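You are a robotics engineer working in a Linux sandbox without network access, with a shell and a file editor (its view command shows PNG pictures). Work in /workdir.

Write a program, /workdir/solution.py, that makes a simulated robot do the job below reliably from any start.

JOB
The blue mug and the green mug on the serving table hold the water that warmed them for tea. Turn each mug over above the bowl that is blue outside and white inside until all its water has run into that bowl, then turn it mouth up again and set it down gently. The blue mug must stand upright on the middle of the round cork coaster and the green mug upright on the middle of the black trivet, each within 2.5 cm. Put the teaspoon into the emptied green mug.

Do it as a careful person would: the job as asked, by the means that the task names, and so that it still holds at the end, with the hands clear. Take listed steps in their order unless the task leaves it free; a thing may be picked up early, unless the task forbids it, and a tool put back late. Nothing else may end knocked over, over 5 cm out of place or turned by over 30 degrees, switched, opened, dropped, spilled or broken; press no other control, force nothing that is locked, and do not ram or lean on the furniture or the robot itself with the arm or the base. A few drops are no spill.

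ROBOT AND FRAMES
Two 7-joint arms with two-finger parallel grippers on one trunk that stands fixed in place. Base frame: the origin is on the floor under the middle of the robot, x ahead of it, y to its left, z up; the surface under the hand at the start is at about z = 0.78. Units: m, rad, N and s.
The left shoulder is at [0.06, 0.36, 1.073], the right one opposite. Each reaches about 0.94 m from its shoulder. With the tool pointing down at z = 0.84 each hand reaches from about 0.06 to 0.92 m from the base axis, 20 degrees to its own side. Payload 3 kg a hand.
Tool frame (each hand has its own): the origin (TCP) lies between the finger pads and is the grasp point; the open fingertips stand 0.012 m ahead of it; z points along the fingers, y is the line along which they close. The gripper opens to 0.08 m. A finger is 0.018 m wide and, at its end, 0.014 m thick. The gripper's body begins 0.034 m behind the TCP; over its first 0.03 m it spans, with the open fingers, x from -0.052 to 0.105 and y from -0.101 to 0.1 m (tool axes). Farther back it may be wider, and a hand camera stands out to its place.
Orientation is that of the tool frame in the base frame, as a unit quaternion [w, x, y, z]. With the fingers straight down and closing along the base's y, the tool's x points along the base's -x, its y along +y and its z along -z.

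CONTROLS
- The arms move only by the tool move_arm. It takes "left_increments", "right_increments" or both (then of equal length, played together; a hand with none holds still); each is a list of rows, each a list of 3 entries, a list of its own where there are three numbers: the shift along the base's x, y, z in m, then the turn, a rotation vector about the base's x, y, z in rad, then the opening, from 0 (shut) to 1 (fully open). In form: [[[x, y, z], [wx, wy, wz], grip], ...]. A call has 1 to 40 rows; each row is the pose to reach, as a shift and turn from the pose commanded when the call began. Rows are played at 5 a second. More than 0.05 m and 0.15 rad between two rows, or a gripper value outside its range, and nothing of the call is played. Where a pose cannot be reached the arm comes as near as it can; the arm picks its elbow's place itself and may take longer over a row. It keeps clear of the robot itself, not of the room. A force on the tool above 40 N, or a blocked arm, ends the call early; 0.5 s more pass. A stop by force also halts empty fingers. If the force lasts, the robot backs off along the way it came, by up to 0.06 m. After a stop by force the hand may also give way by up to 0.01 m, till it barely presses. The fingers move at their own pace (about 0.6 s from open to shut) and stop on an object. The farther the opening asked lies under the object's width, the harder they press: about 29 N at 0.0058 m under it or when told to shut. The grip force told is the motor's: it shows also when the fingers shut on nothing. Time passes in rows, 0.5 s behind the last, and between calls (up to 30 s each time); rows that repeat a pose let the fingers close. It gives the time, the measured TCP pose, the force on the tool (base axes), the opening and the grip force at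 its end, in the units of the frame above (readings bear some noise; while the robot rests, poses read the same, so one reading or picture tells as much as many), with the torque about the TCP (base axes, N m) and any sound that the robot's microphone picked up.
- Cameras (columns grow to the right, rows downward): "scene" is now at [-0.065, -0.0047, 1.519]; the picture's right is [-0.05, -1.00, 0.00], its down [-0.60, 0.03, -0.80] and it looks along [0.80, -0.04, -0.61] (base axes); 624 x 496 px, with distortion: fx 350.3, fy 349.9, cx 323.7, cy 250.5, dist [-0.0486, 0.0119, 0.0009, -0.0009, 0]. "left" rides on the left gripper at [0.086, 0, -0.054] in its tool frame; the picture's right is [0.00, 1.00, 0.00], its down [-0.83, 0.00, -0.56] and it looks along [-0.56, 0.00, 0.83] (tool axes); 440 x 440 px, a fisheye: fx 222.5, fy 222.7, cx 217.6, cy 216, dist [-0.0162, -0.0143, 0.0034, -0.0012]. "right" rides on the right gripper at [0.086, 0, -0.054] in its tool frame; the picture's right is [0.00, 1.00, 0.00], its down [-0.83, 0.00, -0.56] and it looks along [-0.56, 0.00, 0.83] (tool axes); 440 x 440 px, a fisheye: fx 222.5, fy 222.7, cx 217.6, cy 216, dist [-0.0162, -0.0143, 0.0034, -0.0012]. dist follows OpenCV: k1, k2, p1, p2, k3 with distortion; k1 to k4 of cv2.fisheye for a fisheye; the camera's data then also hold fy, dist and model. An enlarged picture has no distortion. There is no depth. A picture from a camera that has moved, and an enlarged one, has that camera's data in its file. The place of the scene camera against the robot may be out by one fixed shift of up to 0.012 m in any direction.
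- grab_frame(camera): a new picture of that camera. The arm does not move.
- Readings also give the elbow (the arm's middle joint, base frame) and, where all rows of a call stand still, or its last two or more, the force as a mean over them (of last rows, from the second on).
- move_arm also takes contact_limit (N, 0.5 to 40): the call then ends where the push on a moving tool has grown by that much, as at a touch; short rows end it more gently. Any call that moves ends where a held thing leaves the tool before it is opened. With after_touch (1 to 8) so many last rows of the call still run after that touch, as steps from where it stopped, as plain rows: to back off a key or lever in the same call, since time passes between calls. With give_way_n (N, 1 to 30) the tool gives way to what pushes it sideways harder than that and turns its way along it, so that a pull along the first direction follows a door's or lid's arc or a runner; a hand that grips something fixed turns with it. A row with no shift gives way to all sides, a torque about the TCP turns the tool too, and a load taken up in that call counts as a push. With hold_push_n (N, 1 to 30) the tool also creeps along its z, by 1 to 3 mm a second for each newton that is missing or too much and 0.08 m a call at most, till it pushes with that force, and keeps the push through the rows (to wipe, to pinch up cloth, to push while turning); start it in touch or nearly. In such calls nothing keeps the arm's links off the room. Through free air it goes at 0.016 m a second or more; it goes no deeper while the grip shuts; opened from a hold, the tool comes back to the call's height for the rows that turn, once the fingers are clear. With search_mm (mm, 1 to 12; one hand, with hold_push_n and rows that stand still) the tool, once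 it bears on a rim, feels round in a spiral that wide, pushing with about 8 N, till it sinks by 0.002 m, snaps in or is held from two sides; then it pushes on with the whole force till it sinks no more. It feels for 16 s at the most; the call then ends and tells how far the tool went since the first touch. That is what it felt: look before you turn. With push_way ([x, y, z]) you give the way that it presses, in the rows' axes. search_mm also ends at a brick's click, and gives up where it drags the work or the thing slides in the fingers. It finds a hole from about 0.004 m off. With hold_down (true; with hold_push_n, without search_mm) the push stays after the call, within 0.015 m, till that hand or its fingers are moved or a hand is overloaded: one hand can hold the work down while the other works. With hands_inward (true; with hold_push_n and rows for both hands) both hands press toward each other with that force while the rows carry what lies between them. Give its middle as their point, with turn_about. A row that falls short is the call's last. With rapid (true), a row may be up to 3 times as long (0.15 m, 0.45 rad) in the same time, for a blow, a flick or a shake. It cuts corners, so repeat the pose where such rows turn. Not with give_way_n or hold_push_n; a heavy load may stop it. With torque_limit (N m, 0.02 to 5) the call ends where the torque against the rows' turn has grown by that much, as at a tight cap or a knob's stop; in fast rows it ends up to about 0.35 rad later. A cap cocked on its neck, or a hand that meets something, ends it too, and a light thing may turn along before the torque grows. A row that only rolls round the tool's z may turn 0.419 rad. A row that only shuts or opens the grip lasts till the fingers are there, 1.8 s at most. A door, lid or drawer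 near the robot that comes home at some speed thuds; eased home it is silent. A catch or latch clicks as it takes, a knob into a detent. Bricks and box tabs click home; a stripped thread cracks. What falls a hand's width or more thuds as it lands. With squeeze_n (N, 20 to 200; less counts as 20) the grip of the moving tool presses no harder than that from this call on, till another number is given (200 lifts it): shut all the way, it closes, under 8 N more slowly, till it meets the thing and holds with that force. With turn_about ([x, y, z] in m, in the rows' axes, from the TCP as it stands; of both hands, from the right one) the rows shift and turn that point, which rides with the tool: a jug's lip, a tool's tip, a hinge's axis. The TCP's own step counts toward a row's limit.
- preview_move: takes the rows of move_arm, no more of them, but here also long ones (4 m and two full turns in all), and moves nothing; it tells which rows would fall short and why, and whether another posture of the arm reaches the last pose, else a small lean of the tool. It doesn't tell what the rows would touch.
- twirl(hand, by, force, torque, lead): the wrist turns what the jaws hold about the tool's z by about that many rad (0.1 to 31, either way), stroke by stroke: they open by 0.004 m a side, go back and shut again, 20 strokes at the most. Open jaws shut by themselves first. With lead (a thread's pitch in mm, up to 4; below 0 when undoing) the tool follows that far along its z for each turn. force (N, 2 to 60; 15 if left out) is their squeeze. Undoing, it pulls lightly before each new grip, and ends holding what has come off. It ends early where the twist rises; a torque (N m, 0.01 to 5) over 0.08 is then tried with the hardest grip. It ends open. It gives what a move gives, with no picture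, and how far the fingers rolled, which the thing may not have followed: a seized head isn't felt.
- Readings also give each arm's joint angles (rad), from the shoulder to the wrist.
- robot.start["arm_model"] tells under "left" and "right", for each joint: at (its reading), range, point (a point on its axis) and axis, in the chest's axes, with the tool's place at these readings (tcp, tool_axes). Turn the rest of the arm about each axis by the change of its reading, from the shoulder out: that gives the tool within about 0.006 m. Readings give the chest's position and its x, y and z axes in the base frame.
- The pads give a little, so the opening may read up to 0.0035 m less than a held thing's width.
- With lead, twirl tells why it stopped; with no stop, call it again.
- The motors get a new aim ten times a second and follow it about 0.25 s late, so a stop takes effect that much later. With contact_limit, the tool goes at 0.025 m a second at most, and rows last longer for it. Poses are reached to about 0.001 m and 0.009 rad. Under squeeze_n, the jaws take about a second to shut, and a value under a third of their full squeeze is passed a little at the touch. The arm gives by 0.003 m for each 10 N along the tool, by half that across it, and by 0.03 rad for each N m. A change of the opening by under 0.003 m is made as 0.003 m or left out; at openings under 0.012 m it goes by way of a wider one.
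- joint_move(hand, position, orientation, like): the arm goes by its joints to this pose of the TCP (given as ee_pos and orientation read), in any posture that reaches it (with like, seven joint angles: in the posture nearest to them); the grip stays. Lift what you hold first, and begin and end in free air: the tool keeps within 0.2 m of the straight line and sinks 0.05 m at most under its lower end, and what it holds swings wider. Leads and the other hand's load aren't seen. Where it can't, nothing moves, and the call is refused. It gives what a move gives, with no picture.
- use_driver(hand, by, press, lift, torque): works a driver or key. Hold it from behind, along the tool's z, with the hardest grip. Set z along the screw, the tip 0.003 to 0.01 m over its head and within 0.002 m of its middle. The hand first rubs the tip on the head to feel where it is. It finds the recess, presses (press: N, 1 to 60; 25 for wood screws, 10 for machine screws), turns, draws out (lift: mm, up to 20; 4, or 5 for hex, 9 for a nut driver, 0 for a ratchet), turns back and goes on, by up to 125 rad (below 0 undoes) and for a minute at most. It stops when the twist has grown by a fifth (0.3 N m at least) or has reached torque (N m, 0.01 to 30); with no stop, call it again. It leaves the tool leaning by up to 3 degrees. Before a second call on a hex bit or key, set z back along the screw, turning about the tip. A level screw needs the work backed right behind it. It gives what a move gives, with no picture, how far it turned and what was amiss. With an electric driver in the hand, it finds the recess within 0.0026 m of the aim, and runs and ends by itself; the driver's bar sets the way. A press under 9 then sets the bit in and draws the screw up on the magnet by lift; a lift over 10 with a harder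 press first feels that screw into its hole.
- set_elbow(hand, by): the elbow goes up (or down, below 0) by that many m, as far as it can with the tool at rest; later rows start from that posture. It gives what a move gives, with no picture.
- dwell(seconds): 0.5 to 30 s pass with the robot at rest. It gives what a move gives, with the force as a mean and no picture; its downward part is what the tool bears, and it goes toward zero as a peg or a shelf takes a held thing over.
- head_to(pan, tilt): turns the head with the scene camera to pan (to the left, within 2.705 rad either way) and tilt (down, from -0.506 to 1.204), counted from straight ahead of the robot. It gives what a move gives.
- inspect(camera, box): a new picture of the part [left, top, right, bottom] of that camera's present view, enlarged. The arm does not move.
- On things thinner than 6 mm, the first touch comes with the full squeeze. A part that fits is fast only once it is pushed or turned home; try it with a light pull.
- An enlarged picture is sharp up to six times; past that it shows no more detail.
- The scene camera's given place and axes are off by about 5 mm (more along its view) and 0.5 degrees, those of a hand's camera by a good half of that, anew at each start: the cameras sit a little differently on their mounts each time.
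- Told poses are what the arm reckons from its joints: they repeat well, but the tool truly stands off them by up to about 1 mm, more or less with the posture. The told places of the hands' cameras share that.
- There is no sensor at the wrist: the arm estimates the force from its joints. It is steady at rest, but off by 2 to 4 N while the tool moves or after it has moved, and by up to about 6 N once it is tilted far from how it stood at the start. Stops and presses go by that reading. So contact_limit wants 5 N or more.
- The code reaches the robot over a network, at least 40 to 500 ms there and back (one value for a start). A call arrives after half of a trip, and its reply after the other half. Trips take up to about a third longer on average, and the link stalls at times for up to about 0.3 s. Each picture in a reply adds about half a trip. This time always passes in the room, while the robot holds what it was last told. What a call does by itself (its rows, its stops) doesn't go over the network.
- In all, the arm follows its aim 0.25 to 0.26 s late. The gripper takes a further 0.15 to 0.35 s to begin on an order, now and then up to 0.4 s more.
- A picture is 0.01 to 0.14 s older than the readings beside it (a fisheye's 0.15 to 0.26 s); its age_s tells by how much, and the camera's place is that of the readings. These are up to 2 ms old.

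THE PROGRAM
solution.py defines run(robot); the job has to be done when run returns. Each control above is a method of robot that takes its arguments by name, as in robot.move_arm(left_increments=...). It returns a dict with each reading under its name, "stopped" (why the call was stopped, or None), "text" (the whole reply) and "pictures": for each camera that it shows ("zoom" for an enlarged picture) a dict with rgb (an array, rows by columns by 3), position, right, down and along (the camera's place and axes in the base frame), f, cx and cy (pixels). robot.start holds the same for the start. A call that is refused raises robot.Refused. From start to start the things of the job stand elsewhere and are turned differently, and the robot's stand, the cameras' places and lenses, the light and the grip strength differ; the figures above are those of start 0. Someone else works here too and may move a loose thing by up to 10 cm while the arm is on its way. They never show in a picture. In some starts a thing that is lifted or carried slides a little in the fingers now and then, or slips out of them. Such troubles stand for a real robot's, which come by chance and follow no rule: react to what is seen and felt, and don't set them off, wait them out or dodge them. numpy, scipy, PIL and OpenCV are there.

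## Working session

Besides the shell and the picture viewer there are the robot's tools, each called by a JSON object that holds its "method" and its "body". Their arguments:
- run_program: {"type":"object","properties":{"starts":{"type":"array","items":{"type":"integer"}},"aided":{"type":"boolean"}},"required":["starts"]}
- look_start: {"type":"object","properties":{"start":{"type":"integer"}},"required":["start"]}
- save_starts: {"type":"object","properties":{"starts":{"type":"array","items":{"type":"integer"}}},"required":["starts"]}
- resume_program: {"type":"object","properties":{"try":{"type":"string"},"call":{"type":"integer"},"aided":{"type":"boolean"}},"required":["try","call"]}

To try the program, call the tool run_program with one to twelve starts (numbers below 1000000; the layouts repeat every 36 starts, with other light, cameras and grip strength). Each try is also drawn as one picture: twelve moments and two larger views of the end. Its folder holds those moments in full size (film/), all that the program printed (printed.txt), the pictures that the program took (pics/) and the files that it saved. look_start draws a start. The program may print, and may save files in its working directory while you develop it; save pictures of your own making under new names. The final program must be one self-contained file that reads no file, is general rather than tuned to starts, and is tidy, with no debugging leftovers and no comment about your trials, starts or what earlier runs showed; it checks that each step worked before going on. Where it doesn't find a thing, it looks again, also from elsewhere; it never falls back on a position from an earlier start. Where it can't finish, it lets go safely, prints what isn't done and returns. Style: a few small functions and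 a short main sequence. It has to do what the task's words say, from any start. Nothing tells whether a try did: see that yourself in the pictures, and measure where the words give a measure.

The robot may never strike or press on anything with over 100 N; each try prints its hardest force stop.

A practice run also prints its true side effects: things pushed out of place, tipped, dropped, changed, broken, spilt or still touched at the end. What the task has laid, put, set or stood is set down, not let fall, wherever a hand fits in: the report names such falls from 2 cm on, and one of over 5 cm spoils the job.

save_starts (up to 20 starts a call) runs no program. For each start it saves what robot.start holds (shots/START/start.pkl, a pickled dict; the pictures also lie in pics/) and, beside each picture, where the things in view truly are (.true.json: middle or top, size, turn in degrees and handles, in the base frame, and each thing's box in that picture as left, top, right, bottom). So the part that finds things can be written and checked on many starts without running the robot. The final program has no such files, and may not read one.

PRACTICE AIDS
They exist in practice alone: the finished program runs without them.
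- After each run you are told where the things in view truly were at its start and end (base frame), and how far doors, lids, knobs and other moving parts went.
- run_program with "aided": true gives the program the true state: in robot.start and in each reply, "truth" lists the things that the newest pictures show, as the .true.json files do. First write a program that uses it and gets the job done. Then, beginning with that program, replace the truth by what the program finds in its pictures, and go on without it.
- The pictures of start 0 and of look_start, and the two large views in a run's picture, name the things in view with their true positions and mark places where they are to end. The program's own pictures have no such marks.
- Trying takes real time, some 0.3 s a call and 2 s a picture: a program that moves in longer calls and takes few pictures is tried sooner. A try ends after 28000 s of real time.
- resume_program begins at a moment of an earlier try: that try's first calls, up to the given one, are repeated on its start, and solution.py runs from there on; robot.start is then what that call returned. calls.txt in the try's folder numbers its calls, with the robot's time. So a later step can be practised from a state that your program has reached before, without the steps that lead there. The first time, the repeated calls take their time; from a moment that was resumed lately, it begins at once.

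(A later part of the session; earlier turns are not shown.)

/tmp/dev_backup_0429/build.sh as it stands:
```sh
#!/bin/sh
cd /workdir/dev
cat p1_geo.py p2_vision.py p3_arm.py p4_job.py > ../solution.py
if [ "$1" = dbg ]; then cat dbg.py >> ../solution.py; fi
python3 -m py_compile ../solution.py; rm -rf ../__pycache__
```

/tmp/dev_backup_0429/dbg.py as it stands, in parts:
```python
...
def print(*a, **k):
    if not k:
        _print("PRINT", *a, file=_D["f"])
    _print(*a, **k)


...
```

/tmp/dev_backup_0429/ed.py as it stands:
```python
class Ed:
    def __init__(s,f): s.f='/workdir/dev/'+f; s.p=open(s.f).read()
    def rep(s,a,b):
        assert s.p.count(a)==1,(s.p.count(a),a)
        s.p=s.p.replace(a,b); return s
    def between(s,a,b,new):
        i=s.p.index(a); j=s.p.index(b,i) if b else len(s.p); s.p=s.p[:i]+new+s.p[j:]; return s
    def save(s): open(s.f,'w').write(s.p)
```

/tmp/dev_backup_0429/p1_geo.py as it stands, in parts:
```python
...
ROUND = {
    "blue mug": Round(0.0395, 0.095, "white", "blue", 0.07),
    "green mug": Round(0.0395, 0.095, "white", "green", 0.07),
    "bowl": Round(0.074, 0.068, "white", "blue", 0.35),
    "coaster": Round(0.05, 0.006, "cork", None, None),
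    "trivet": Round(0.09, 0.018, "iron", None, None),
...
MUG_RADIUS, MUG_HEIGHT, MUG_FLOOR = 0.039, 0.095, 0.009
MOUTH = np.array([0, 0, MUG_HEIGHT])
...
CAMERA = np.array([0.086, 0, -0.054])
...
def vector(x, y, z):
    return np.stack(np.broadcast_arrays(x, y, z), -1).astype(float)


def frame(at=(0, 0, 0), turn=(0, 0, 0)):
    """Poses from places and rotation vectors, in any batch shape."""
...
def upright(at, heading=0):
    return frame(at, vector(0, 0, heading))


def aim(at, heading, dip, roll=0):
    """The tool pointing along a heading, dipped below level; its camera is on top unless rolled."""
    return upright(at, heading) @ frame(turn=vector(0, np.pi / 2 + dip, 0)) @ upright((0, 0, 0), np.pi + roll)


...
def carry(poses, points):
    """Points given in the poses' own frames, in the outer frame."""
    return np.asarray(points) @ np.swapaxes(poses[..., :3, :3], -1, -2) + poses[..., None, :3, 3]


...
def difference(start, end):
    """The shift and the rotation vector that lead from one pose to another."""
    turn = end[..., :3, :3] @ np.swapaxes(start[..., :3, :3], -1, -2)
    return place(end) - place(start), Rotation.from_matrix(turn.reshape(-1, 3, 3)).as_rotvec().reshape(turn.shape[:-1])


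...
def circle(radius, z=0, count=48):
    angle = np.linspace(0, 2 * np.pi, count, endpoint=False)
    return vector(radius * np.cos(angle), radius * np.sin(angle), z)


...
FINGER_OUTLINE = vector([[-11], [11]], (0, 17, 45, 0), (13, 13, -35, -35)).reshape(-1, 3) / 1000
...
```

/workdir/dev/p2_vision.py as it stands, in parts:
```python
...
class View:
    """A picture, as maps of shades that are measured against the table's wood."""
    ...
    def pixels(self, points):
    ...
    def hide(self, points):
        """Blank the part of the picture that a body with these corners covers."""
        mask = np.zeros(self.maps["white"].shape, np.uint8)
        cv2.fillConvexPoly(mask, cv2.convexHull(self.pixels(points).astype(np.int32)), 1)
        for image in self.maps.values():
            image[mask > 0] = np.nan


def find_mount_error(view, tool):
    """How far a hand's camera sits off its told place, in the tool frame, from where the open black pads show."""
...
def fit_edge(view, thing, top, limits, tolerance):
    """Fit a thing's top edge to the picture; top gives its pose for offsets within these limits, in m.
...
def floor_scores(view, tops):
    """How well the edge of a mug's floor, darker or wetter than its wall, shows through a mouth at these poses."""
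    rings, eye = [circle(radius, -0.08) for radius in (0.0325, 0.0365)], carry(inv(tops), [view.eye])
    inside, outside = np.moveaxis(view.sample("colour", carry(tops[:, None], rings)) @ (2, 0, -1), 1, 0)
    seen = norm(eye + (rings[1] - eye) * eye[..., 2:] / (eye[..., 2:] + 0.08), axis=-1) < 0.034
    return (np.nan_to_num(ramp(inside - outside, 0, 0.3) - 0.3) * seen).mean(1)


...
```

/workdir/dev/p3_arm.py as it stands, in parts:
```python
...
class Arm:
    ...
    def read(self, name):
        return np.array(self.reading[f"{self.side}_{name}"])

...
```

View /tmp/m.png

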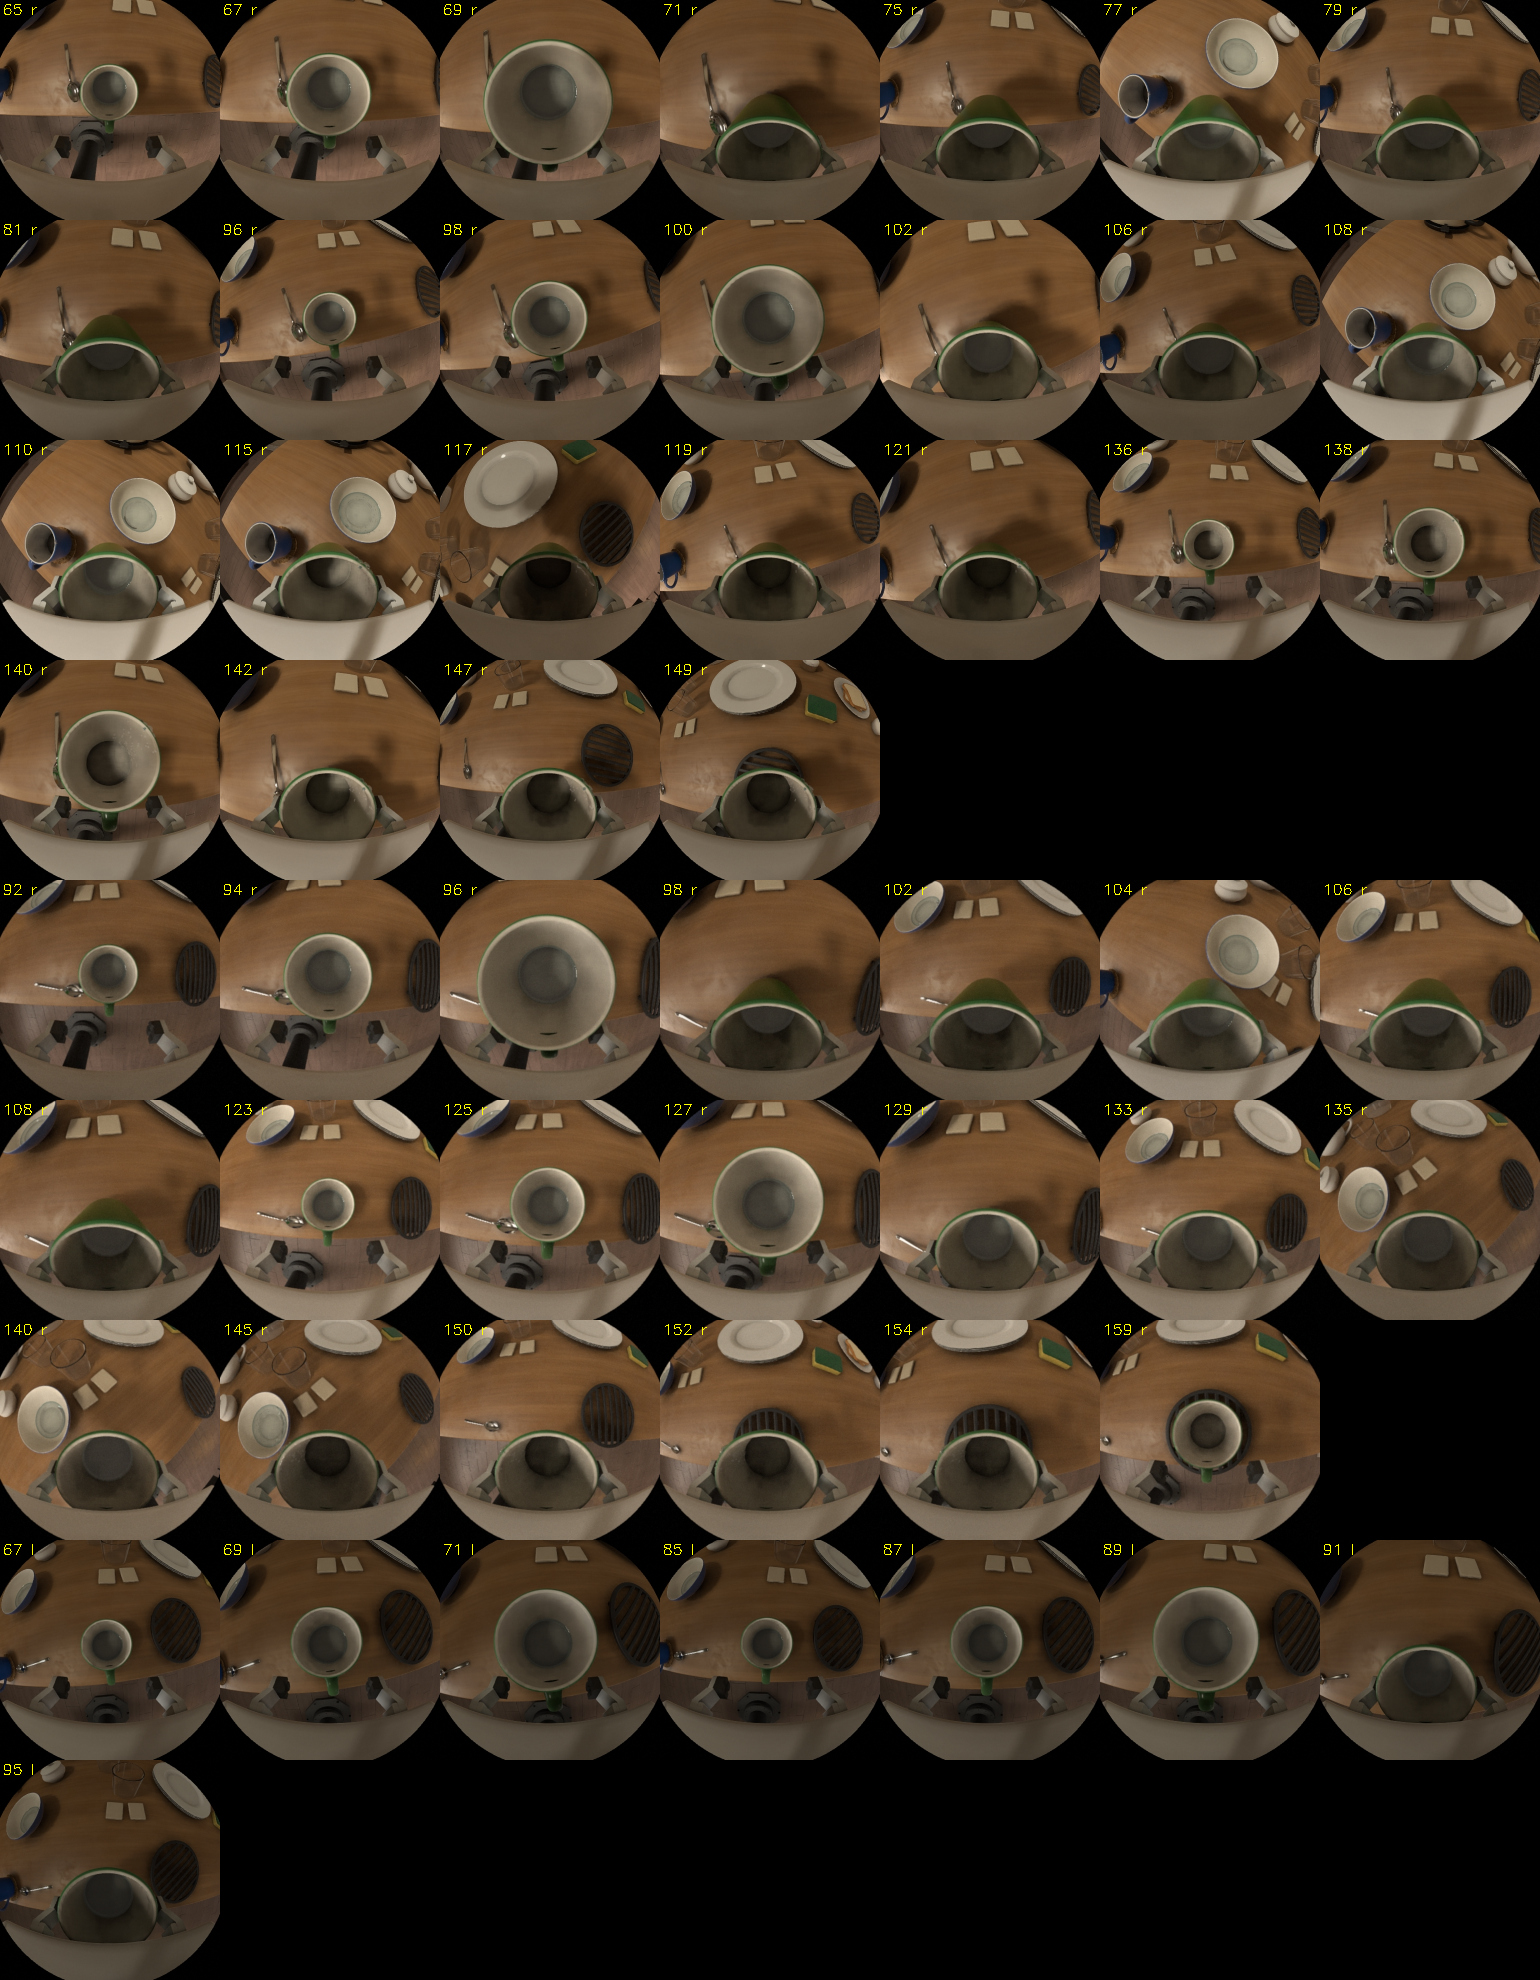

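```bash
cd /workdir && cat > /tmp/hm.py <<'EOF'
import sys,glob,json,re
import numpy as np, cv2
exec(open('/workdir/dev/p1_geo.py').read()+open('/workdir/dev/p2_vision.py').read())
def load(d,n):
    d='/workdir/runs/'+d
    calls=[int(l.split()[0]) for l in open(d+'/calls.txt') if l.split()[-1] in('grab_frame','inspect')]
    js=[j for j in sorted(glob.glob(d+'/pics/*.json')) if '/000_' not in j and 'true' not in j]
    j=dict(zip(calls,js))[n] if isinstance(n,int) else d+'/pics/000_'+n+'.json'
    cam=json.load(open(j)); cam['rgb']=cv2.imread(j[:-5]+'.png')[...,::-1].copy()
    a=np.arcsin(.56/np.hypot(.56,.83))
    C=np.array([[0,1,0],[-np.cos(a),0,-np.sin(a)],[-np.sin(a),0,np.cos(a)]]).T
    R=np.array([cam['right'],cam['down'],cam['along']]).T@C.T
    T=np.eye(4); T[:3,:3]=Rotation.from_matrix(R).as_matrix(); T[:3,3]=np.array(cam['position'])-R@CAMERA
    return cam,T
def mug_grasp(dip, skew, back=0):
    depth = np.interp(dip, (0.73, 1.19, 1.57), (0.01, 0.025, 0.031))
    return upright((0, 0, 0), skew) @ aim(vector(-0.002 - back, 0, MUG_HEIGHT - depth), 0, dip)
if __name__=='__main__':
  tiles=[]
  for d,g,ns in (('054_start217',71,(75,77)),('054_start217',102,(115,117)),('054_start218',98,(102,104))):
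    cam,T=load(d,'right'); me=find_mount_error(View(cam),T)
    cam,T=load(d,g); dip=-np.arcsin(T[2,2]); held=inv(mug_grasp(dip,0))
    for n in ns:
        cam,T=load(d,n); v=View(cam,T[:3,:3]@me)
        for side in (-1,1): v.hide(carry(T,(FINGER_OUTLINE+(0,.0774/2,0))*(1,side,1)))
        th=ROUND['green mug']; lining=th._replace(radius=.0373)
        top=T@held@frame(MOUTH); sh=[]
        for _ in range(2):
            top,share=fit_edge(v,lining,lambda *s: top@frame(s),np.full(3,.012),.001); sh.append(round(share,2))
        print(d,n,round(dip,2),sh,v.maps['colour'].shape)
        im=cam['rgb'][...,::-1].copy()
        m=np.nan_to_num(v.maps['white']-v.maps['green']); m=cv2.cvtColor(np.clip(m*100+100,0,255).astype(np.uint8),cv2.COLOR_GRAY2BGR)
        for p in v.pixels(carry(top,circle(.0373))): cv2.circle(m,tuple(map(int,p)),1,(0,0,255),-1)
        tiles.append(np.vstack([im[180:380,90:350],m[180:380,90:350]]))
  cv2.imwrite('/tmp/m.png',np.hstack(tiles))
EOF
python3 /tmp/hm.py
```

```text
054_start217 75 1.25 [np.float64(0.28), np.float64(0.28)] (440, 440, 3)
054_start217 77 1.25 [np.float64(0.26), np.float64(0.25)] (440, 440, 3)
054_start217 115 1.1 [np.float64(0.27), np.float64(0.27)] (440, 440, 3)
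054_start217 117 1.1 [np.float64(0.2), np.float64(0.22)] (440, 440, 3)
054_start218 102 1.21 [np.float64(0.28), np.float64(0.27)] (440, 440, 3)
054_start218 104 1.21 [np.float64(0.27), np.float64(0.26)] (440, 440, 3)
```

View /tmp/m.png

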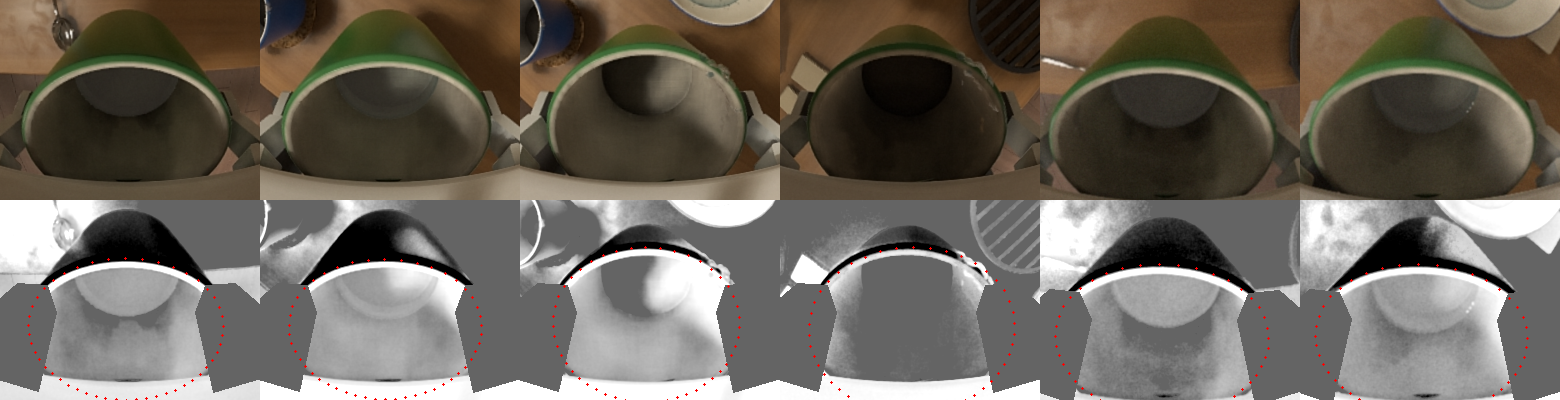

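```bash
cd /workdir && cat > /tmp/hm2.py <<'EOF'
exec(open('/tmp/hm.py').read().split("if __name__")[0])
import pickle
np.set_printoptions(precision=3,suppress=True)
def fits(view, thing, tool, held):
    lining, turns, fits = thing._replace(radius=0.0373), np.linspace(-0.15, 0.15, 31), []
    for swing in (-0.3, 0, 0.3, 0.6):
        top = tool @ frame(turn=(0, swing, 0)) @ held @ frame(MOUTH)
        for _ in range(2):
            top, share = fit_edge(view, lining, lambda *shift: top @ frame(shift), np.full(3, 0.012), 0.001)
            tops = top @ frame(turn=np.outer(turns, held[1, :3]))
            scores = floor_scores(view, tops) - 0.2 * np.abs(turns)
            top = tops[scores.argmax()]
        p=inv(tool)@top@frame(-MOUTH)
        fits.append((share + scores.max() - 0.2 * abs(swing), share, swing, *[norm(x) for x in difference(inv(p),inv(held))]))
    return np.array(fits)
def mk(cam,T,me):
    v=View(cam,T[:3,:3]@me)
    for side in (-1,1): v.hide(carry(T,(FINGER_OUTLINE+(0,.0774/2,0))*(1,side,1)))
    return v
if __name__=='__main__':
  for d,g,ns in (('054_start217',71,(77,)),('054_start217',102,(117,)),('054_start218',98,(104,))):
    cam,T=load(d,'right'); me=find_mount_error(View(cam),T)
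    cam,T=load(d,g); dip=-np.arcsin(T[2,2]); held=inv(mug_grasp(dip,0))
    for n in ns:
        cam,T=load(d,n); print(d,n); print(fits(mk(cam,T,me),ROUND['green mug'],T,held))
  rows=[]
  for d in sorted(glob.glob('/workdir/runs/04[89]_*'))+sorted(glob.glob('/workdir/runs/05[02]_*')):
    try: L=pickle.load(open(d+'/log.pkl','rb'))
    except Exception: continue
    ME={}
    for side in ('left','right'):
        cam,T=load(d.split('/')[-1],side); ME[side]=find_mount_error(View(cam),T)
    prev=None
    for n,_,name,tool,b,new,truth,(side,pic) in L:
        if name=='teaspoon': continue
        if prev is None or n-prev>22 : taken=b
        prev=n
        if n%2: continue
        f=fits(mk(pic,tool,ME[side]),ROUND[name],tool,taken); k=f[:,0].argmax()
        rows.append((np.arctan2(-taken[2,2],taken[0,2]),*f[k]))
  rows=np.array(rows); print(len(rows)); print(rows[rows[:,2].argsort()][:14]); print(np.quantile(rows[:,2],[.1,.5,.9]))
EOF
timeout 560 python3 /tmp/hm2.py
```

```text
054_start217 77
[[ 0.082  0.218 -0.3    0.014  0.31 ]
 [ 0.462  0.231  0.     0.002  0.08 ]
 [-0.06   0.     0.3    0.     0.3  ]
 [-0.12   0.     0.6    0.029  0.6  ]]
054_start217 117
[[ 0.315  0.259 -0.3    0.004  0.16 ]
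 [ 0.485  0.208  0.     0.005  0.06 ]
 [ 0.162  0.236  0.3    0.018  0.49 ]
 [-0.12   0.     0.6    0.     0.6  ]]
054_start218 104
[[ 0.262  0.191 -0.3    0.006  0.09 ]
 [ 0.353  0.248  0.     0.005  0.09 ]
 [-0.06   0.     0.3    0.     0.3  ]
 [-0.12   0.     0.6    0.     0.6  ]]
214
[[ 1.113  0.279  0.249  0.     0.002  0.06 ]
 [ 1.109  0.225  0.258  0.     0.005  0.14 ]
 [ 1.113  0.335  0.278  0.     0.003  0.08 ]
 [ 1.113  0.629  0.29   0.     0.002  0.02 ]
 [ 1.003  0.51   0.291 -0.3    0.005  0.05 ]
 [ 1.063  0.538  0.291  0.     0.002  0.04 ]
 [ 0.948  0.623  0.291  0.     0.     0.03 ]
 [ 1.109  0.554  0.291  0.     0.003  0.11 ]
 [ 1.063  0.362  0.292 -0.3    0.004  0.04 ]
 [ 1.109  0.554  0.297  0.     0.003  0.1  ]
 [ 1.021  0.704  0.303  0.     0.001  0.04 ]
 [ 1.083  0.619  0.304  0.     0.001  0.02 ]
 [ 1.01   0.67   0.308  0.     0.001  0.04 ]
 [ 1.063  0.682  0.309  0.     0.002  0.05 ]]
[0.32  0.362 0.428]
```

```bash
cd /workdir && cat > /tmp/sp.py <<'EOF'
import glob,cv2,numpy as np,sys
rows=[]
for d in sys.argv[1:]:
    calls=[int(l.split()[0]) for l in open(f'/workdir/runs/{d}/calls.txt') if l.split()[-1] in('grab_frame','inspect')]
    js=[j for j in sorted(glob.glob(f'/workdir/runs/{d}/pics/*.json')) if '/000_' not in j and 'true' not in j]
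    fs=[(c,j[:-5]+'.png') for c,j in zip(calls,js) if ('left' in j or 'right' in j)][-9:-1]
    T=[]
    for c,f in fs:
        t=cv2.resize(cv2.imread(f),(200,200),interpolation=cv2.INTER_AREA); cv2.putText(t,f"{d[-3:]} {c} {f.split('_')[-1][0]}",(2,14),0,0.5,(0,255,255),1); T.append(t)
    rows.append(np.hstack(T))
cv2.imwrite('/tmp/m.png',np.vstack(rows))
EOF
python3 /tmp/sp.py 054_start212 054_start216 054_start221 054_start222 054_start223
```

```text
(no output)
```

View /tmp/m.png

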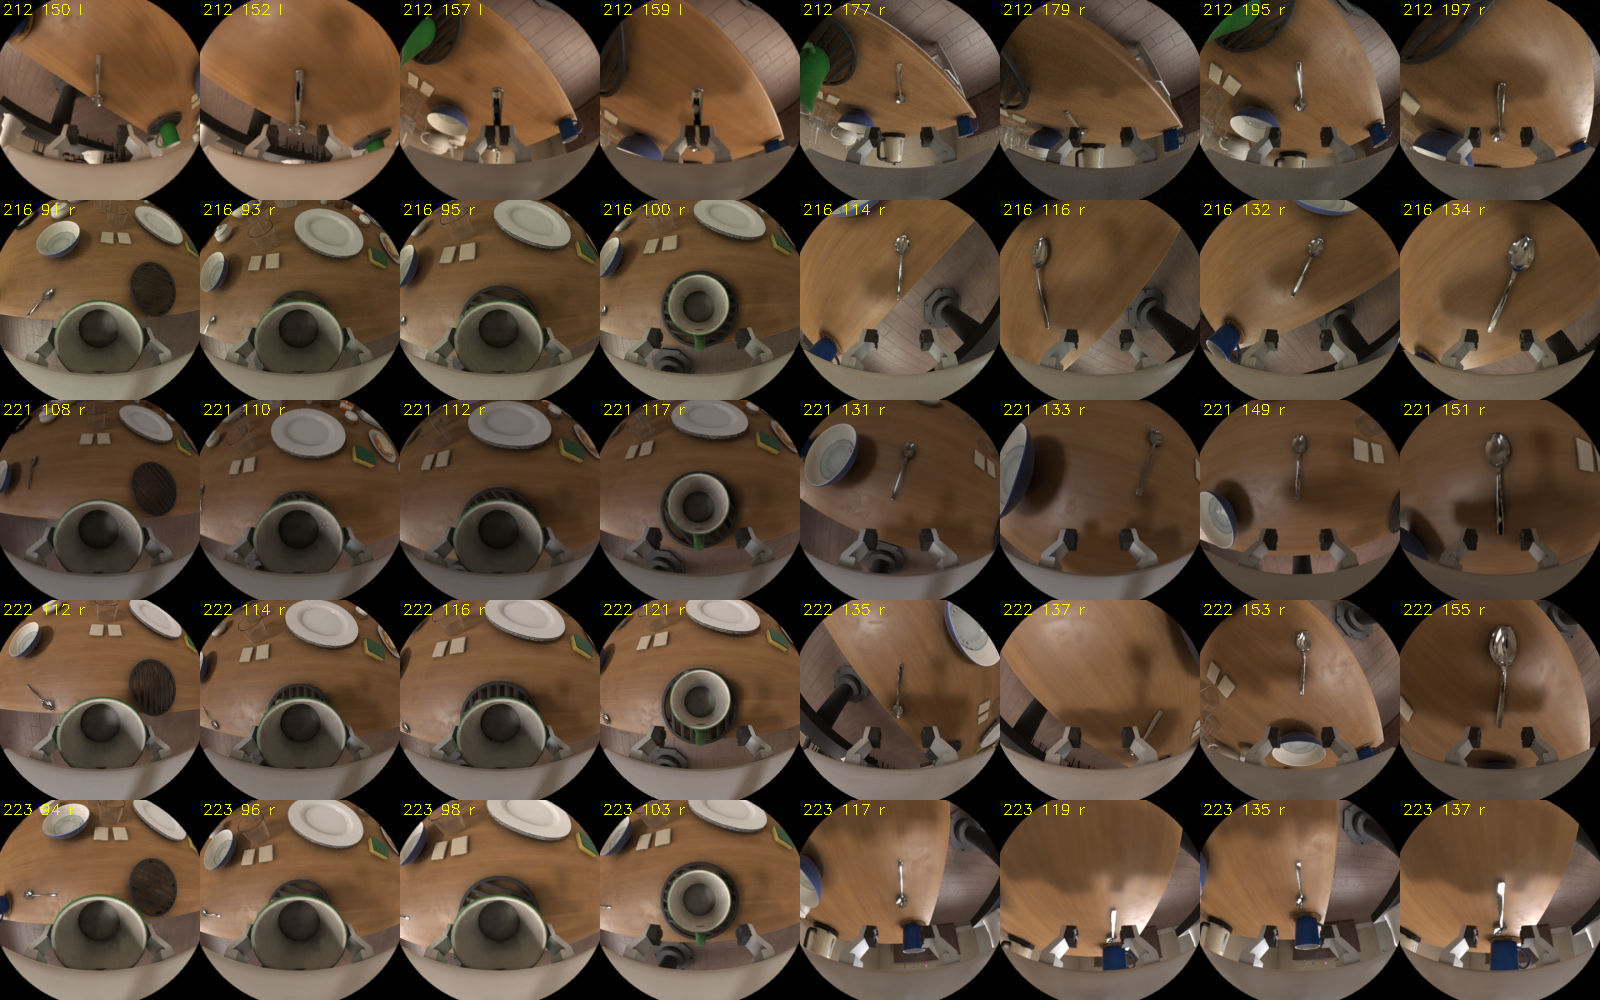

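```bash
cd /workdir/dev && PYTHONPATH=. python3 -c "
from ed import Ed
Ed('p2_vision.py').rep('if share < 0.22:','if share < 0.16:').save()" && cd .. && sh dev/build.sh && diff solution.py runs/054_start212/solution.py
```

```text
360c360
<     if share < 0.16:
---
>     if share < 0.22:
```

{"method": "run_program", "body": {"starts": [224,225,226,227,228,229,230,231,232,233,234,235]}}

```text
start 224: the program ran to its end; ended at 855 s after 329 calls; force stops 0; side effects: none; picture: runs/055_start224/film.png
truly, at the start (base frame, m): mug middle [0.868, 0.318, 0.827], turned 180.0 degrees; slop bowl middle [0.836, 0.085, 0.814], turned -35.0 degrees; coaster top [0.626, 0.327, 0.786], turned 26.0 degrees; mug middle [0.666, -0.091, 0.827], turned 180.0 degrees; trivet top [0.641, -0.301, 0.798], turned -5.0 degrees; teaspoon middle [0.593, 0.049, 0.787], turned 95.0 degrees; trivet middle [0.641, -0.301, 0.789], turned -5.0 degrees; coaster middle [0.626, 0.327, 0.783], turned 26.0 degrees
truly, at the end (base frame, m): mug middle [0.611, 0.326, 0.833], turned -177.0 degrees; slop bowl middle [0.836, 0.085, 0.814], turned -35.0 degrees; coaster top [0.626, 0.327, 0.786], turned 26.0 degrees; mug middle [0.626, -0.301, 0.845], turned 178.0 degrees; trivet top [0.641, -0.301, 0.798], turned -5.0 degrees; teaspoon middle [0.613, -0.007, 0.787], turned 95.0 degrees; sponge middle [0.875, -0.6, 0.796]; coaster middle [0.626, 0.327, 0.783], turned 26.0 degrees; trivet middle [0.641, -0.301, 0.789], turned -5.0 degrees
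truly, parts that move: kettle switch turns from 0 (shut) to 14 (open) degrees: 0 at the start, 0 to 0 on the way, 0 at the end; kettle lid turns from 0 (shut) to 82 (open) degrees: -0 at the start, -0 to -0 on the way, -0 at the end; left serving table drawer slides from 0 (shut) to 340 (open) mm: 0 at the start, 0 to 0 on the way, 0 at the end; middle serving table drawer slides from 0 (shut) to 340 (open) mm: 0 at the start, 0 to 0 on the way, 0 at the end
Trying to put the teaspoon into the green mug: the teaspoon is not where the hand was going.
Trying to put the teaspoon into the green mug: the teaspoon is not where the hand was going.
Trying to put the teaspoon into the green mug: the teaspoon is not where the hand was going.
Trying to put the teaspoon into the green mug: the teaspoon is not where the hand was going.
Trying to put the teaspoon into the green mug: the teaspoon is not where the hand was going.
Trying to put the teaspoon into the green mug: the teaspoon is not where the hand was going.
Trying to put the teaspoon into the green mug: the teaspoon is not where the hand was going.
Trying to put the teaspoon into the green mug: the teaspoon is not where the hand was going.
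Trying to put the teaspoon into the green mug: the teaspoon is not where the hand was going.
Trying to put the teaspoon into the green mug: the teaspoon is not where the hand was going.
Trying to put the teaspoon into the green mug: the teaspoon is not where the hand was going.
Trying to put the teaspoon into the green mug: the teaspoon is not where the hand was going.
Not done: put the teaspoon into the green mug.

start 225: the program ran to its end; ended at 430 s after 163 calls; force stops 0; side effects: none; picture: runs/055_start225/film.png
truly, at the start (base frame, m): mug middle [0.94, 0.347, 0.827], turned 180.0 degrees; slop bowl middle [0.855, 0.144, 0.814], turned 174.0 degrees; coaster top [0.674, 0.412, 0.786], turned 94.0 degrees; mug middle [0.744, -0.164, 0.827], turned 180.0 degrees; trivet top [0.693, -0.443, 0.798], turned -36.0 degrees; teaspoon middle [0.645, -0.06, 0.787], turned 85.0 degrees; coaster middle [0.674, 0.412, 0.783], turned 94.0 degrees
truly, at the end (base frame, m): mug middle [0.662, 0.414, 0.833], turned 176.0 degrees; slop bowl middle [0.855, 0.144, 0.814], turned 174.0 degrees; coaster top [0.674, 0.412, 0.786], turned 95.0 degrees; mug middle [0.679, -0.442, 0.845], turned 180.0 degrees; trivet top [0.693, -0.443, 0.798], turned -36.0 degrees; teaspoon middle [0.709, -0.463, 0.87], turned 122.0 degrees; trivet middle [0.693, -0.443, 0.789], turned -36.0 degrees; coaster middle [0.674, 0.412, 0.783], turned 95.0 degrees; sponge middle [0.925, -0.65, 0.796]
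truly, parts that move: kettle switch turns from 0 (shut) to 14 (open) degrees: 0 at the start, 0 to 0 on the way, 0 at the end; kettle lid turns from 0 (shut) to 82 (open) degrees: -0 at the start, -0 to -0 on the way, -0 at the end; left serving table drawer slides from 0 (shut) to 340 (open) mm: 0 at the start, 0 to 0 on the way, 0 at the end; middle serving table drawer slides from 0 (shut) to 340 (open) mm: 0 at the start, 0 to 0 on the way, 0 at the end
Trying to empty the blue mug and stand it on the coaster: the blue mug has slipped out of the fingers.
Done.

start 226: the program ran to its end; ended at 556 s after 214 calls; force stops 0; side effects: none; picture: runs/055_start226/film.png
truly, at the start (base frame, m): mug middle [0.686, 0.392, 0.827], turned 180.0 degrees; slop bowl middle [0.847, 0.177, 0.814], turned -113.0 degrees; coaster top [0.63, 0.26, 0.786], turned 180.0 degrees; mug middle [0.628, -0.096, 0.827], turned 180.0 degrees; trivet top [0.67, -0.347, 0.798], turned -3.0 degrees; teaspoon middle [0.596, 0.137, 0.787], turned 38.0 degrees; trivet middle [0.67, -0.347, 0.789], turned -3.0 degrees; coaster middle [0.63, 0.26, 0.783], turned 180.0 degrees
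truly, at the end (base frame, m): mug middle [0.614, 0.261, 0.833], turned 180.0 degrees; slop bowl middle [0.847, 0.177, 0.814], turned -113.0 degrees; coaster top [0.631, 0.26, 0.786], turned -180.0 degrees; mug middle [0.656, -0.345, 0.845], turned 178.0 degrees; trivet top [0.67, -0.347, 0.798], turned -3.0 degrees; teaspoon middle [0.664, -0.331, 0.867], turned -60.0 degrees; trivet middle [0.67, -0.347, 0.789], turned -3.0 degrees; sponge middle [0.875, -0.6, 0.796]
truly, parts that move: left serving table drawer slides from 0 (shut) to 340 (open) mm: 0 at the start, 0 to 0 on the way, 0 at the end; kettle switch turns from 0 (shut) to 14 (open) degrees: 0 at the start, 0 to 0 on the way, 0 at the end; kettle lid turns from 0 (shut) to 82 (open) degrees: -0 at the start, -0 to -0 on the way, -0 at the end; middle serving table drawer slides from 0 (shut) to 340 (open) mm: 0 at the start, 0 to 0 on the way, 0 at the end
Trying to empty the blue mug and stand it on the coaster: the blue mug has slipped out of the fingers.
Trying to empty the green mug and stand it on the trivet: the green mug has slid in the fingers.
Done.

start 227: the program ran to its end; ended at 367 s after 135 calls; force stops 0; side effects: none; picture: runs/055_start227/film.png
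truly, at the start (base frame, m): mug middle [0.921, 0.131, 0.827], turned 180.0 degrees; slop bowl middle [0.75, 0.205, 0.814], turned -23.0 degrees; coaster top [0.736, 0.4, 0.786], turned -88.0 degrees; mug middle [0.681, -0.176, 0.827], turned 180.0 degrees; trivet top [0.643, -0.429, 0.798], turned 175.0 degrees; teaspoon middle [0.758, 0.036, 0.787], turned 4.0 degrees; trivet middle [0.643, -0.429, 0.789], turned 175.0 degrees; tea bag middle [0.834, -0.234, 0.784]; tea bag middle [0.833, -0.172, 0.784]
truly, at the end (base frame, m): mug middle [0.722, 0.404, 0.833], turned 173.0 degrees; slop bowl middle [0.75, 0.205, 0.814], turned -23.0 degrees; coaster top [0.736, 0.4, 0.786], turned -88.0 degrees; mug middle [0.631, -0.426, 0.845], turned -180.0 degrees; trivet top [0.643, -0.429, 0.798], turned 175.0 degrees; teaspoon middle [0.638, -0.408, 0.868], turned -60.0 degrees; trivet middle [0.643, -0.429, 0.789], turned 175.0 degrees; coaster middle [0.736, 0.4, 0.783], turned -88.0 degrees; sponge middle [0.875, -0.65, 0.796]
truly, parts that move: left serving table drawer slides from 0 (shut) to 340 (open) mm: 0 at the start, 0 to 0 on the way, 0 at the end; kettle switch turns from 0 (shut) to 14 (open) degrees: 0 at the start, 0 to 0 on the way, 0 at the end; kettle lid turns from 0 (shut) to 82 (open) degrees: -0 at the start, -0 to -0 on the way, -0 at the end; middle serving table drawer slides from 0 (shut) to 340 (open) mm: 0 at the start, 0 to 0 on the way, 0 at the end
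Done.

start 228: the program ran to its end; ended at 382 s after 161 calls; force stops 0; side effects: none; picture: runs/055_start228/film.png
truly, at the start (base frame, m): mug middle [0.756, 0.367, 0.827], turned 180.0 degrees; slop bowl middle [0.876, 0.093, 0.814], turned -45.0 degrees; coaster top [0.644, 0.242, 0.786], turned -15.0 degrees; mug middle [0.644, -0.157, 0.827], turned 180.0 degrees; trivet top [0.705, -0.468, 0.798], turned 136.0 degrees; teaspoon middle [0.732, 0.044, 0.787], turned 86.0 degrees; coaster middle [0.644, 0.242, 0.783], turned -15.0 degrees; trivet middle [0.705, -0.468, 0.789], turned 136.0 degrees
truly, at the end (base frame, m): mug middle [0.629, 0.245, 0.833], turned 180.0 degrees; slop bowl middle [0.876, 0.093, 0.814], turned -45.0 degrees; coaster top [0.644, 0.242, 0.786], turned -15.0 degrees; mug middle [0.691, -0.47, 0.845], turned -179.0 degrees; trivet top [0.705, -0.468, 0.798], turned 136.0 degrees; teaspoon middle [0.72, -0.483, 0.866], turned 122.0 degrees; trivet middle [0.705, -0.468, 0.789], turned 136.0 degrees; sponge middle [0.925, -0.65, 0.796]
truly, parts that move: left serving table drawer slides from 0 (shut) to 340 (open) mm: 0 at the start, 0 to 0 on the way, 0 at the end; kettle switch turns from 0 (shut) to 14 (open) degrees: 0 at the start, 0 to 0 on the way, 0 at the end; kettle lid turns from 0 (shut) to 82 (open) degrees: -0 at the start, -0 to -0 on the way, -0 at the end; middle serving table drawer slides from 0 (shut) to 340 (open) mm: 0 at the start, 0 to 0 on the way, 0 at the end
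Trying to put the teaspoon into the green mug: the teaspoon has slipped out of the fingers.
Done.

start 229: the program ran to its end; ended at 487 s after 163 calls; force stops 0; side effects: none; picture: runs/055_start229/film.png
truly, at the start (base frame, m): mug middle [0.858, 0.387, 0.827], turned 180.0 degrees; slop bowl middle [0.951, 0.069, 0.814], turned -16.0 degrees; coaster top [0.781, 0.26, 0.786], turned 10.0 degrees; mug middle [0.732, -0.15, 0.827], turned 180.0 degrees; trivet top [0.741, -0.306, 0.798], turned 0.0 degrees; teaspoon middle [0.703, 0.009, 0.787], turned 100.0 degrees; trivet middle [0.741, -0.306, 0.789], turned 0.0 degrees; coaster middle [0.781, 0.26, 0.783], turned 10.0 degrees
truly, at the end (base frame, m): mug middle [0.769, 0.261, 0.833], turned -180.0 degrees; slop bowl middle [0.951, 0.069, 0.814], turned -15.0 degrees; coaster top [0.781, 0.26, 0.786], turned 10.0 degrees; mug middle [0.727, -0.305, 0.845], turned 180.0 degrees; trivet top [0.741, -0.306, 0.798], turned 0.0 degrees; teaspoon middle [0.758, -0.317, 0.866], turned 131.0 degrees; trivet middle [0.741, -0.306, 0.789], turned 0.0 degrees
truly, parts that move: kettle switch turns from 0 (shut) to 14 (open) degrees: 0 at the start, 0 to 0 on the way, 0 at the end; left serving table drawer slides from 0 (shut) to 340 (open) mm: 0 at the start, 0 to 0 on the way, 0 at the end; kettle lid turns from 0 (shut) to 82 (open) degrees: -0 at the start, -0 to -0 on the way, -0 at the end; middle serving table drawer slides from 0 (shut) to 340 (open) mm: 0 at the start, 0 to 0 on the way, 0 at the end
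Done.

start 230: the program ran to its end; ended at 418 s after 168 calls; force stops 0; side effects: none; picture: runs/055_start230/film.png
truly, at the start (base frame, m): mug middle [0.784, 0.3, 0.827], turned 180.0 degrees; slop bowl middle [0.88, 0.125, 0.814], turned 97.0 degrees; coaster top [0.71, 0.455, 0.786], turned -84.0 degrees; mug middle [0.646, -0.197, 0.827], turned 180.0 degrees; trivet top [0.616, -0.372, 0.798], turned 91.0 degrees; teaspoon middle [0.711, -0.076, 0.787], turned 62.0 degrees; trivet middle [0.616, -0.372, 0.789], turned 91.0 degrees; tea bag middle [0.834, -0.184, 0.784]; tea bag middle [0.833, -0.122, 0.784]
truly, at the end (base frame, m): mug middle [0.696, 0.456, 0.833], turned -180.0 degrees; slop bowl middle [0.88, 0.125, 0.814], turned 97.0 degrees; coaster top [0.71, 0.455, 0.786], turned -84.0 degrees; mug middle [0.6, -0.37, 0.845], turned -179.0 degrees; trivet top [0.616, -0.372, 0.798], turned 91.0 degrees; teaspoon middle [0.599, -0.348, 0.873], turned -49.0 degrees; coaster middle [0.71, 0.455, 0.783], turned -84.0 degrees; trivet middle [0.616, -0.372, 0.789], turned 91.0 degrees; sponge middle [0.875, -0.6, 0.796]
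truly, parts that move: kettle switch turns from 0 (shut) to 14 (open) degrees: 0 at the start, 0 to 0 on the way, 0 at the end; kettle lid turns from 0 (shut) to 82 (open) degrees: -0 at the start, -0 to -0 on the way, -0 at the end; left serving table drawer slides from 0 (shut) to 340 (open) mm: 0 at the start, 0 to 0 on the way, 0 at the end; middle serving table drawer slides from 0 (shut) to 340 (open) mm: 0 at the start, 0 to 0 on the way, 0 at the end
Done.

start 231: the program ran to its end; ended at 414 s after 169 calls; force stops 0; side effects: none; picture: runs/055_start231/film.png
truly, at the start (base frame, m): mug middle [0.815, 0.256, 0.827], turned 180.0 degrees; slop bowl middle [0.907, 0.102, 0.814], turned 80.0 degrees; coaster top [0.668, 0.44, 0.786], turned -20.0 degrees; mug middle [0.69, -0.179, 0.827], turned 180.0 degrees; trivet top [0.706, -0.523, 0.798], turned 28.0 degrees; teaspoon middle [0.687, 0.057, 0.787], turned -95.0 degrees
truly, at the end (base frame, m): mug middle [0.654, 0.448, 0.833], turned 157.0 degrees; slop bowl middle [0.907, 0.102, 0.814], turned 80.0 degrees; coaster top [0.668, 0.44, 0.786], turned -20.0 degrees; mug middle [0.69, -0.524, 0.845], turned 180.0 degrees; trivet top [0.706, -0.523, 0.798], turned 28.0 degrees; teaspoon middle [0.722, -0.513, 0.867], turned -137.0 degrees; trivet middle [0.706, -0.523, 0.789], turned 28.0 degrees; coaster middle [0.668, 0.44, 0.783], turned -20.0 degrees; sponge middle [0.925, -0.65, 0.796]
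truly, parts that move: left serving table drawer slides from 0 (shut) to 340 (open) mm: 0 at the start, 0 to 0 on the way, 0 at the end; kettle switch turns from 0 (shut) to 14 (open) degrees: 0 at the start, 0 to 0 on the way, 0 at the end; kettle lid turns from 0 (shut) to 82 (open) degrees: -0 at the start, -0 to -0 on the way, -0 at the end; middle serving table drawer slides from 0 (shut) to 340 (open) mm: 0 at the start, 0 to 0 on the way, 0 at the end; dial turns from 0 (shut) to 355 (open) degrees: 0 at the start, 0 to 0 on the way, 0 at the end
Done.

start 232: the program ran to its end; ended at 394 s after 153 calls; force stops 0; side effects: none; picture: runs/055_start232/film.png
truly, at the start (base frame, m): mug middle [0.955, 0.331, 0.827], turned 180.0 degrees; slop bowl middle [0.879, 0.086, 0.814], turned 60.0 degrees; coaster top [0.779, 0.405, 0.786], turned -65.0 degrees; mug middle [0.72, -0.173, 0.827], turned 180.0 degrees; trivet top [0.75, -0.383, 0.798], turned -82.0 degrees; teaspoon middle [0.701, 0.127, 0.787], turned 87.0 degrees; trivet middle [0.75, -0.383, 0.789], turned -82.0 degrees
truly, at the end (base frame, m): mug middle [0.764, 0.406, 0.833], turned 180.0 degrees; slop bowl middle [0.879, 0.086, 0.814], turned 60.0 degrees; coaster top [0.779, 0.405, 0.786], turned -65.0 degrees; mug middle [0.736, -0.383, 0.845], turned -180.0 degrees; trivet top [0.75, -0.383, 0.798], turned -82.0 degrees; teaspoon middle [0.763, -0.398, 0.866], turned 122.0 degrees; trivet middle [0.75, -0.383, 0.789], turned -82.0 degrees; coaster middle [0.779, 0.405, 0.783], turned -65.0 degrees
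truly, parts that move: kettle switch turns from 0 (shut) to 14 (open) degrees: 0 at the start, 0 to 0 on the way, 0 at the end; kettle lid turns from 0 (shut) to 82 (open) degrees: -0 at the start, -0 to -0 on the way, -0 at the end; left serving table drawer slides from 0 (shut) to 340 (open) mm: 0 at the start, 0 to 0 on the way, 0 at the end; middle serving table drawer slides from 0 (shut) to 340 (open) mm: 0 at the start, 0 to 0 on the way, 0 at the end
Done.

start 233: the program ran to its end; ended at 349 s after 139 calls; force stops 0; side effects: none; picture: runs/055_start233/film.png
truly, at the start (base frame, m): mug middle [0.931, 0.268, 0.827], turned 180.0 degrees; slop bowl middle [0.848, -0.005, 0.814], turned -34.0 degrees; coaster top [0.67, 0.171, 0.786], turned -174.0 degrees; mug middle [0.787, -0.194, 0.827], turned 180.0 degrees; trivet top [0.689, -0.476, 0.798], turned 51.0 degrees; teaspoon middle [0.63, 0.023, 0.787], turned 81.0 degrees; coaster middle [0.67, 0.171, 0.783], turned -174.0 degrees
truly, at the end (base frame, m): mug middle [0.656, 0.174, 0.833], turned 175.0 degrees; slop bowl middle [0.848, -0.005, 0.814], turned -34.0 degrees; coaster top [0.67, 0.171, 0.786], turned -174.0 degrees; mug middle [0.676, -0.476, 0.845], turned 180.0 degrees; trivet top [0.689, -0.476, 0.798], turned 51.0 degrees; teaspoon middle [0.704, -0.491, 0.867], turned 122.0 degrees; trivet middle [0.689, -0.476, 0.789], turned 51.0 degrees; sponge middle [0.925, -0.7, 0.796]
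truly, parts that move: kettle switch turns from 0 (shut) to 14 (open) degrees: 0 at the start, 0 to 0 on the way, 0 at the end; kettle lid turns from 0 (shut) to 82 (open) degrees: -0 at the start, -0 to -0 on the way, -0 at the end; left serving table drawer slides from 0 (shut) to 340 (open) mm: 0 at the start, 0 to 0 on the way, 0 at the end; middle serving table drawer slides from 0 (shut) to 340 (open) mm: 0 at the start, 0 to 0 on the way, 0 at the end
Done.

start 234: the program ran to its end; ended at 344 s after 138 calls; force stops 0; side effects: none; picture: runs/055_start234/film.png
truly, at the start (base frame, m): mug middle [0.852, 0.224, 0.827], turned 180.0 degrees; slop bowl middle [0.821, 0.081, 0.814], turned 92.0 degrees; coaster top [0.662, 0.352, 0.786], turned -59.0 degrees; mug middle [0.731, -0.126, 0.827], turned 180.0 degrees; trivet top [0.633, -0.331, 0.798], turned 105.0 degrees; teaspoon middle [0.651, 0.018, 0.787], turned -145.0 degrees; coaster middle [0.662, 0.352, 0.783], turned -59.0 degrees; trivet middle [0.633, -0.331, 0.789], turned 105.0 degrees
truly, at the end (base frame, m): mug middle [0.648, 0.355, 0.833], turned 179.0 degrees; slop bowl middle [0.821, 0.081, 0.814], turned 92.0 degrees; coaster top [0.662, 0.352, 0.786], turned -59.0 degrees; mug middle [0.623, -0.32, 0.845], turned 143.0 degrees; trivet top [0.633, -0.331, 0.798], turned 105.0 degrees; teaspoon middle [0.644, -0.307, 0.871], turned -104.0 degrees; coaster middle [0.662, 0.352, 0.783], turned -59.0 degrees; trivet middle [0.633, -0.331, 0.789], turned 105.0 degrees; sponge middle [0.875, -0.7, 0.796]
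truly, parts that move: kettle switch turns from 0 (shut) to 14 (open) degrees: 0 at the start, 0 to 0 on the way, 0 at the end; kettle lid turns from 0 (shut) to 82 (open) degrees: -0 at the start, -0 to -0 on the way, -0 at the end; left serving table drawer slides from 0 (shut) to 340 (open) mm: 0 at the start, 0 to 0 on the way, 0 at the end; middle serving table drawer slides from 0 (shut) to 340 (open) mm: 0 at the start, 0 to 0 on the way, 0 at the end
Done.

start 235: the program ran to its end; ended at 411 s after 170 calls; force stops 0; side effects: none; picture: runs/055_start235/film.png
truly, at the start (base frame, m): mug middle [0.778, 0.323, 0.827], turned 180.0 degrees; slop bowl middle [0.859, 0.167, 0.814], turned -84.0 degrees; coaster top [0.674, 0.196, 0.786], turned 11.0 degrees; mug middle [0.729, -0.206, 0.827], turned 180.0 degrees; trivet top [0.732, -0.394, 0.798], turned -3.0 degrees; teaspoon middle [0.642, 0.04, 0.787], turned -52.0 degrees
truly, at the end (base frame, m): mug middle [0.66, 0.2, 0.833], turned 180.0 degrees; slop bowl middle [0.859, 0.167, 0.814], turned -84.0 degrees; coaster top [0.674, 0.196, 0.786], turned 10.0 degrees; mug middle [0.717, -0.393, 0.845], turned -180.0 degrees; trivet top [0.732, -0.394, 0.798], turned -3.0 degrees; teaspoon middle [0.733, -0.422, 0.873], turned 82.0 degrees; trivet middle [0.732, -0.394, 0.789], turned -3.0 degrees; sponge middle [0.925, -0.65, 0.796]
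truly, parts that move: left serving table drawer slides from 0 (shut) to 340 (open) mm: 0 at the start, 0 to 0 on the way, 0 at the end; kettle switch turns from 0 (shut) to 14 (open) degrees: 0 at the start, 0 to 0 on the way, 0 at the end; kettle lid turns from 0 (shut) to 82 (open) degrees: -0 at the start, -0 to -0 on the way, -0 at the end; middle serving table drawer slides from 0 (shut) to 340 (open) mm: 0 at the start, 0 to 0 on the way, 0 at the end
Done.
```

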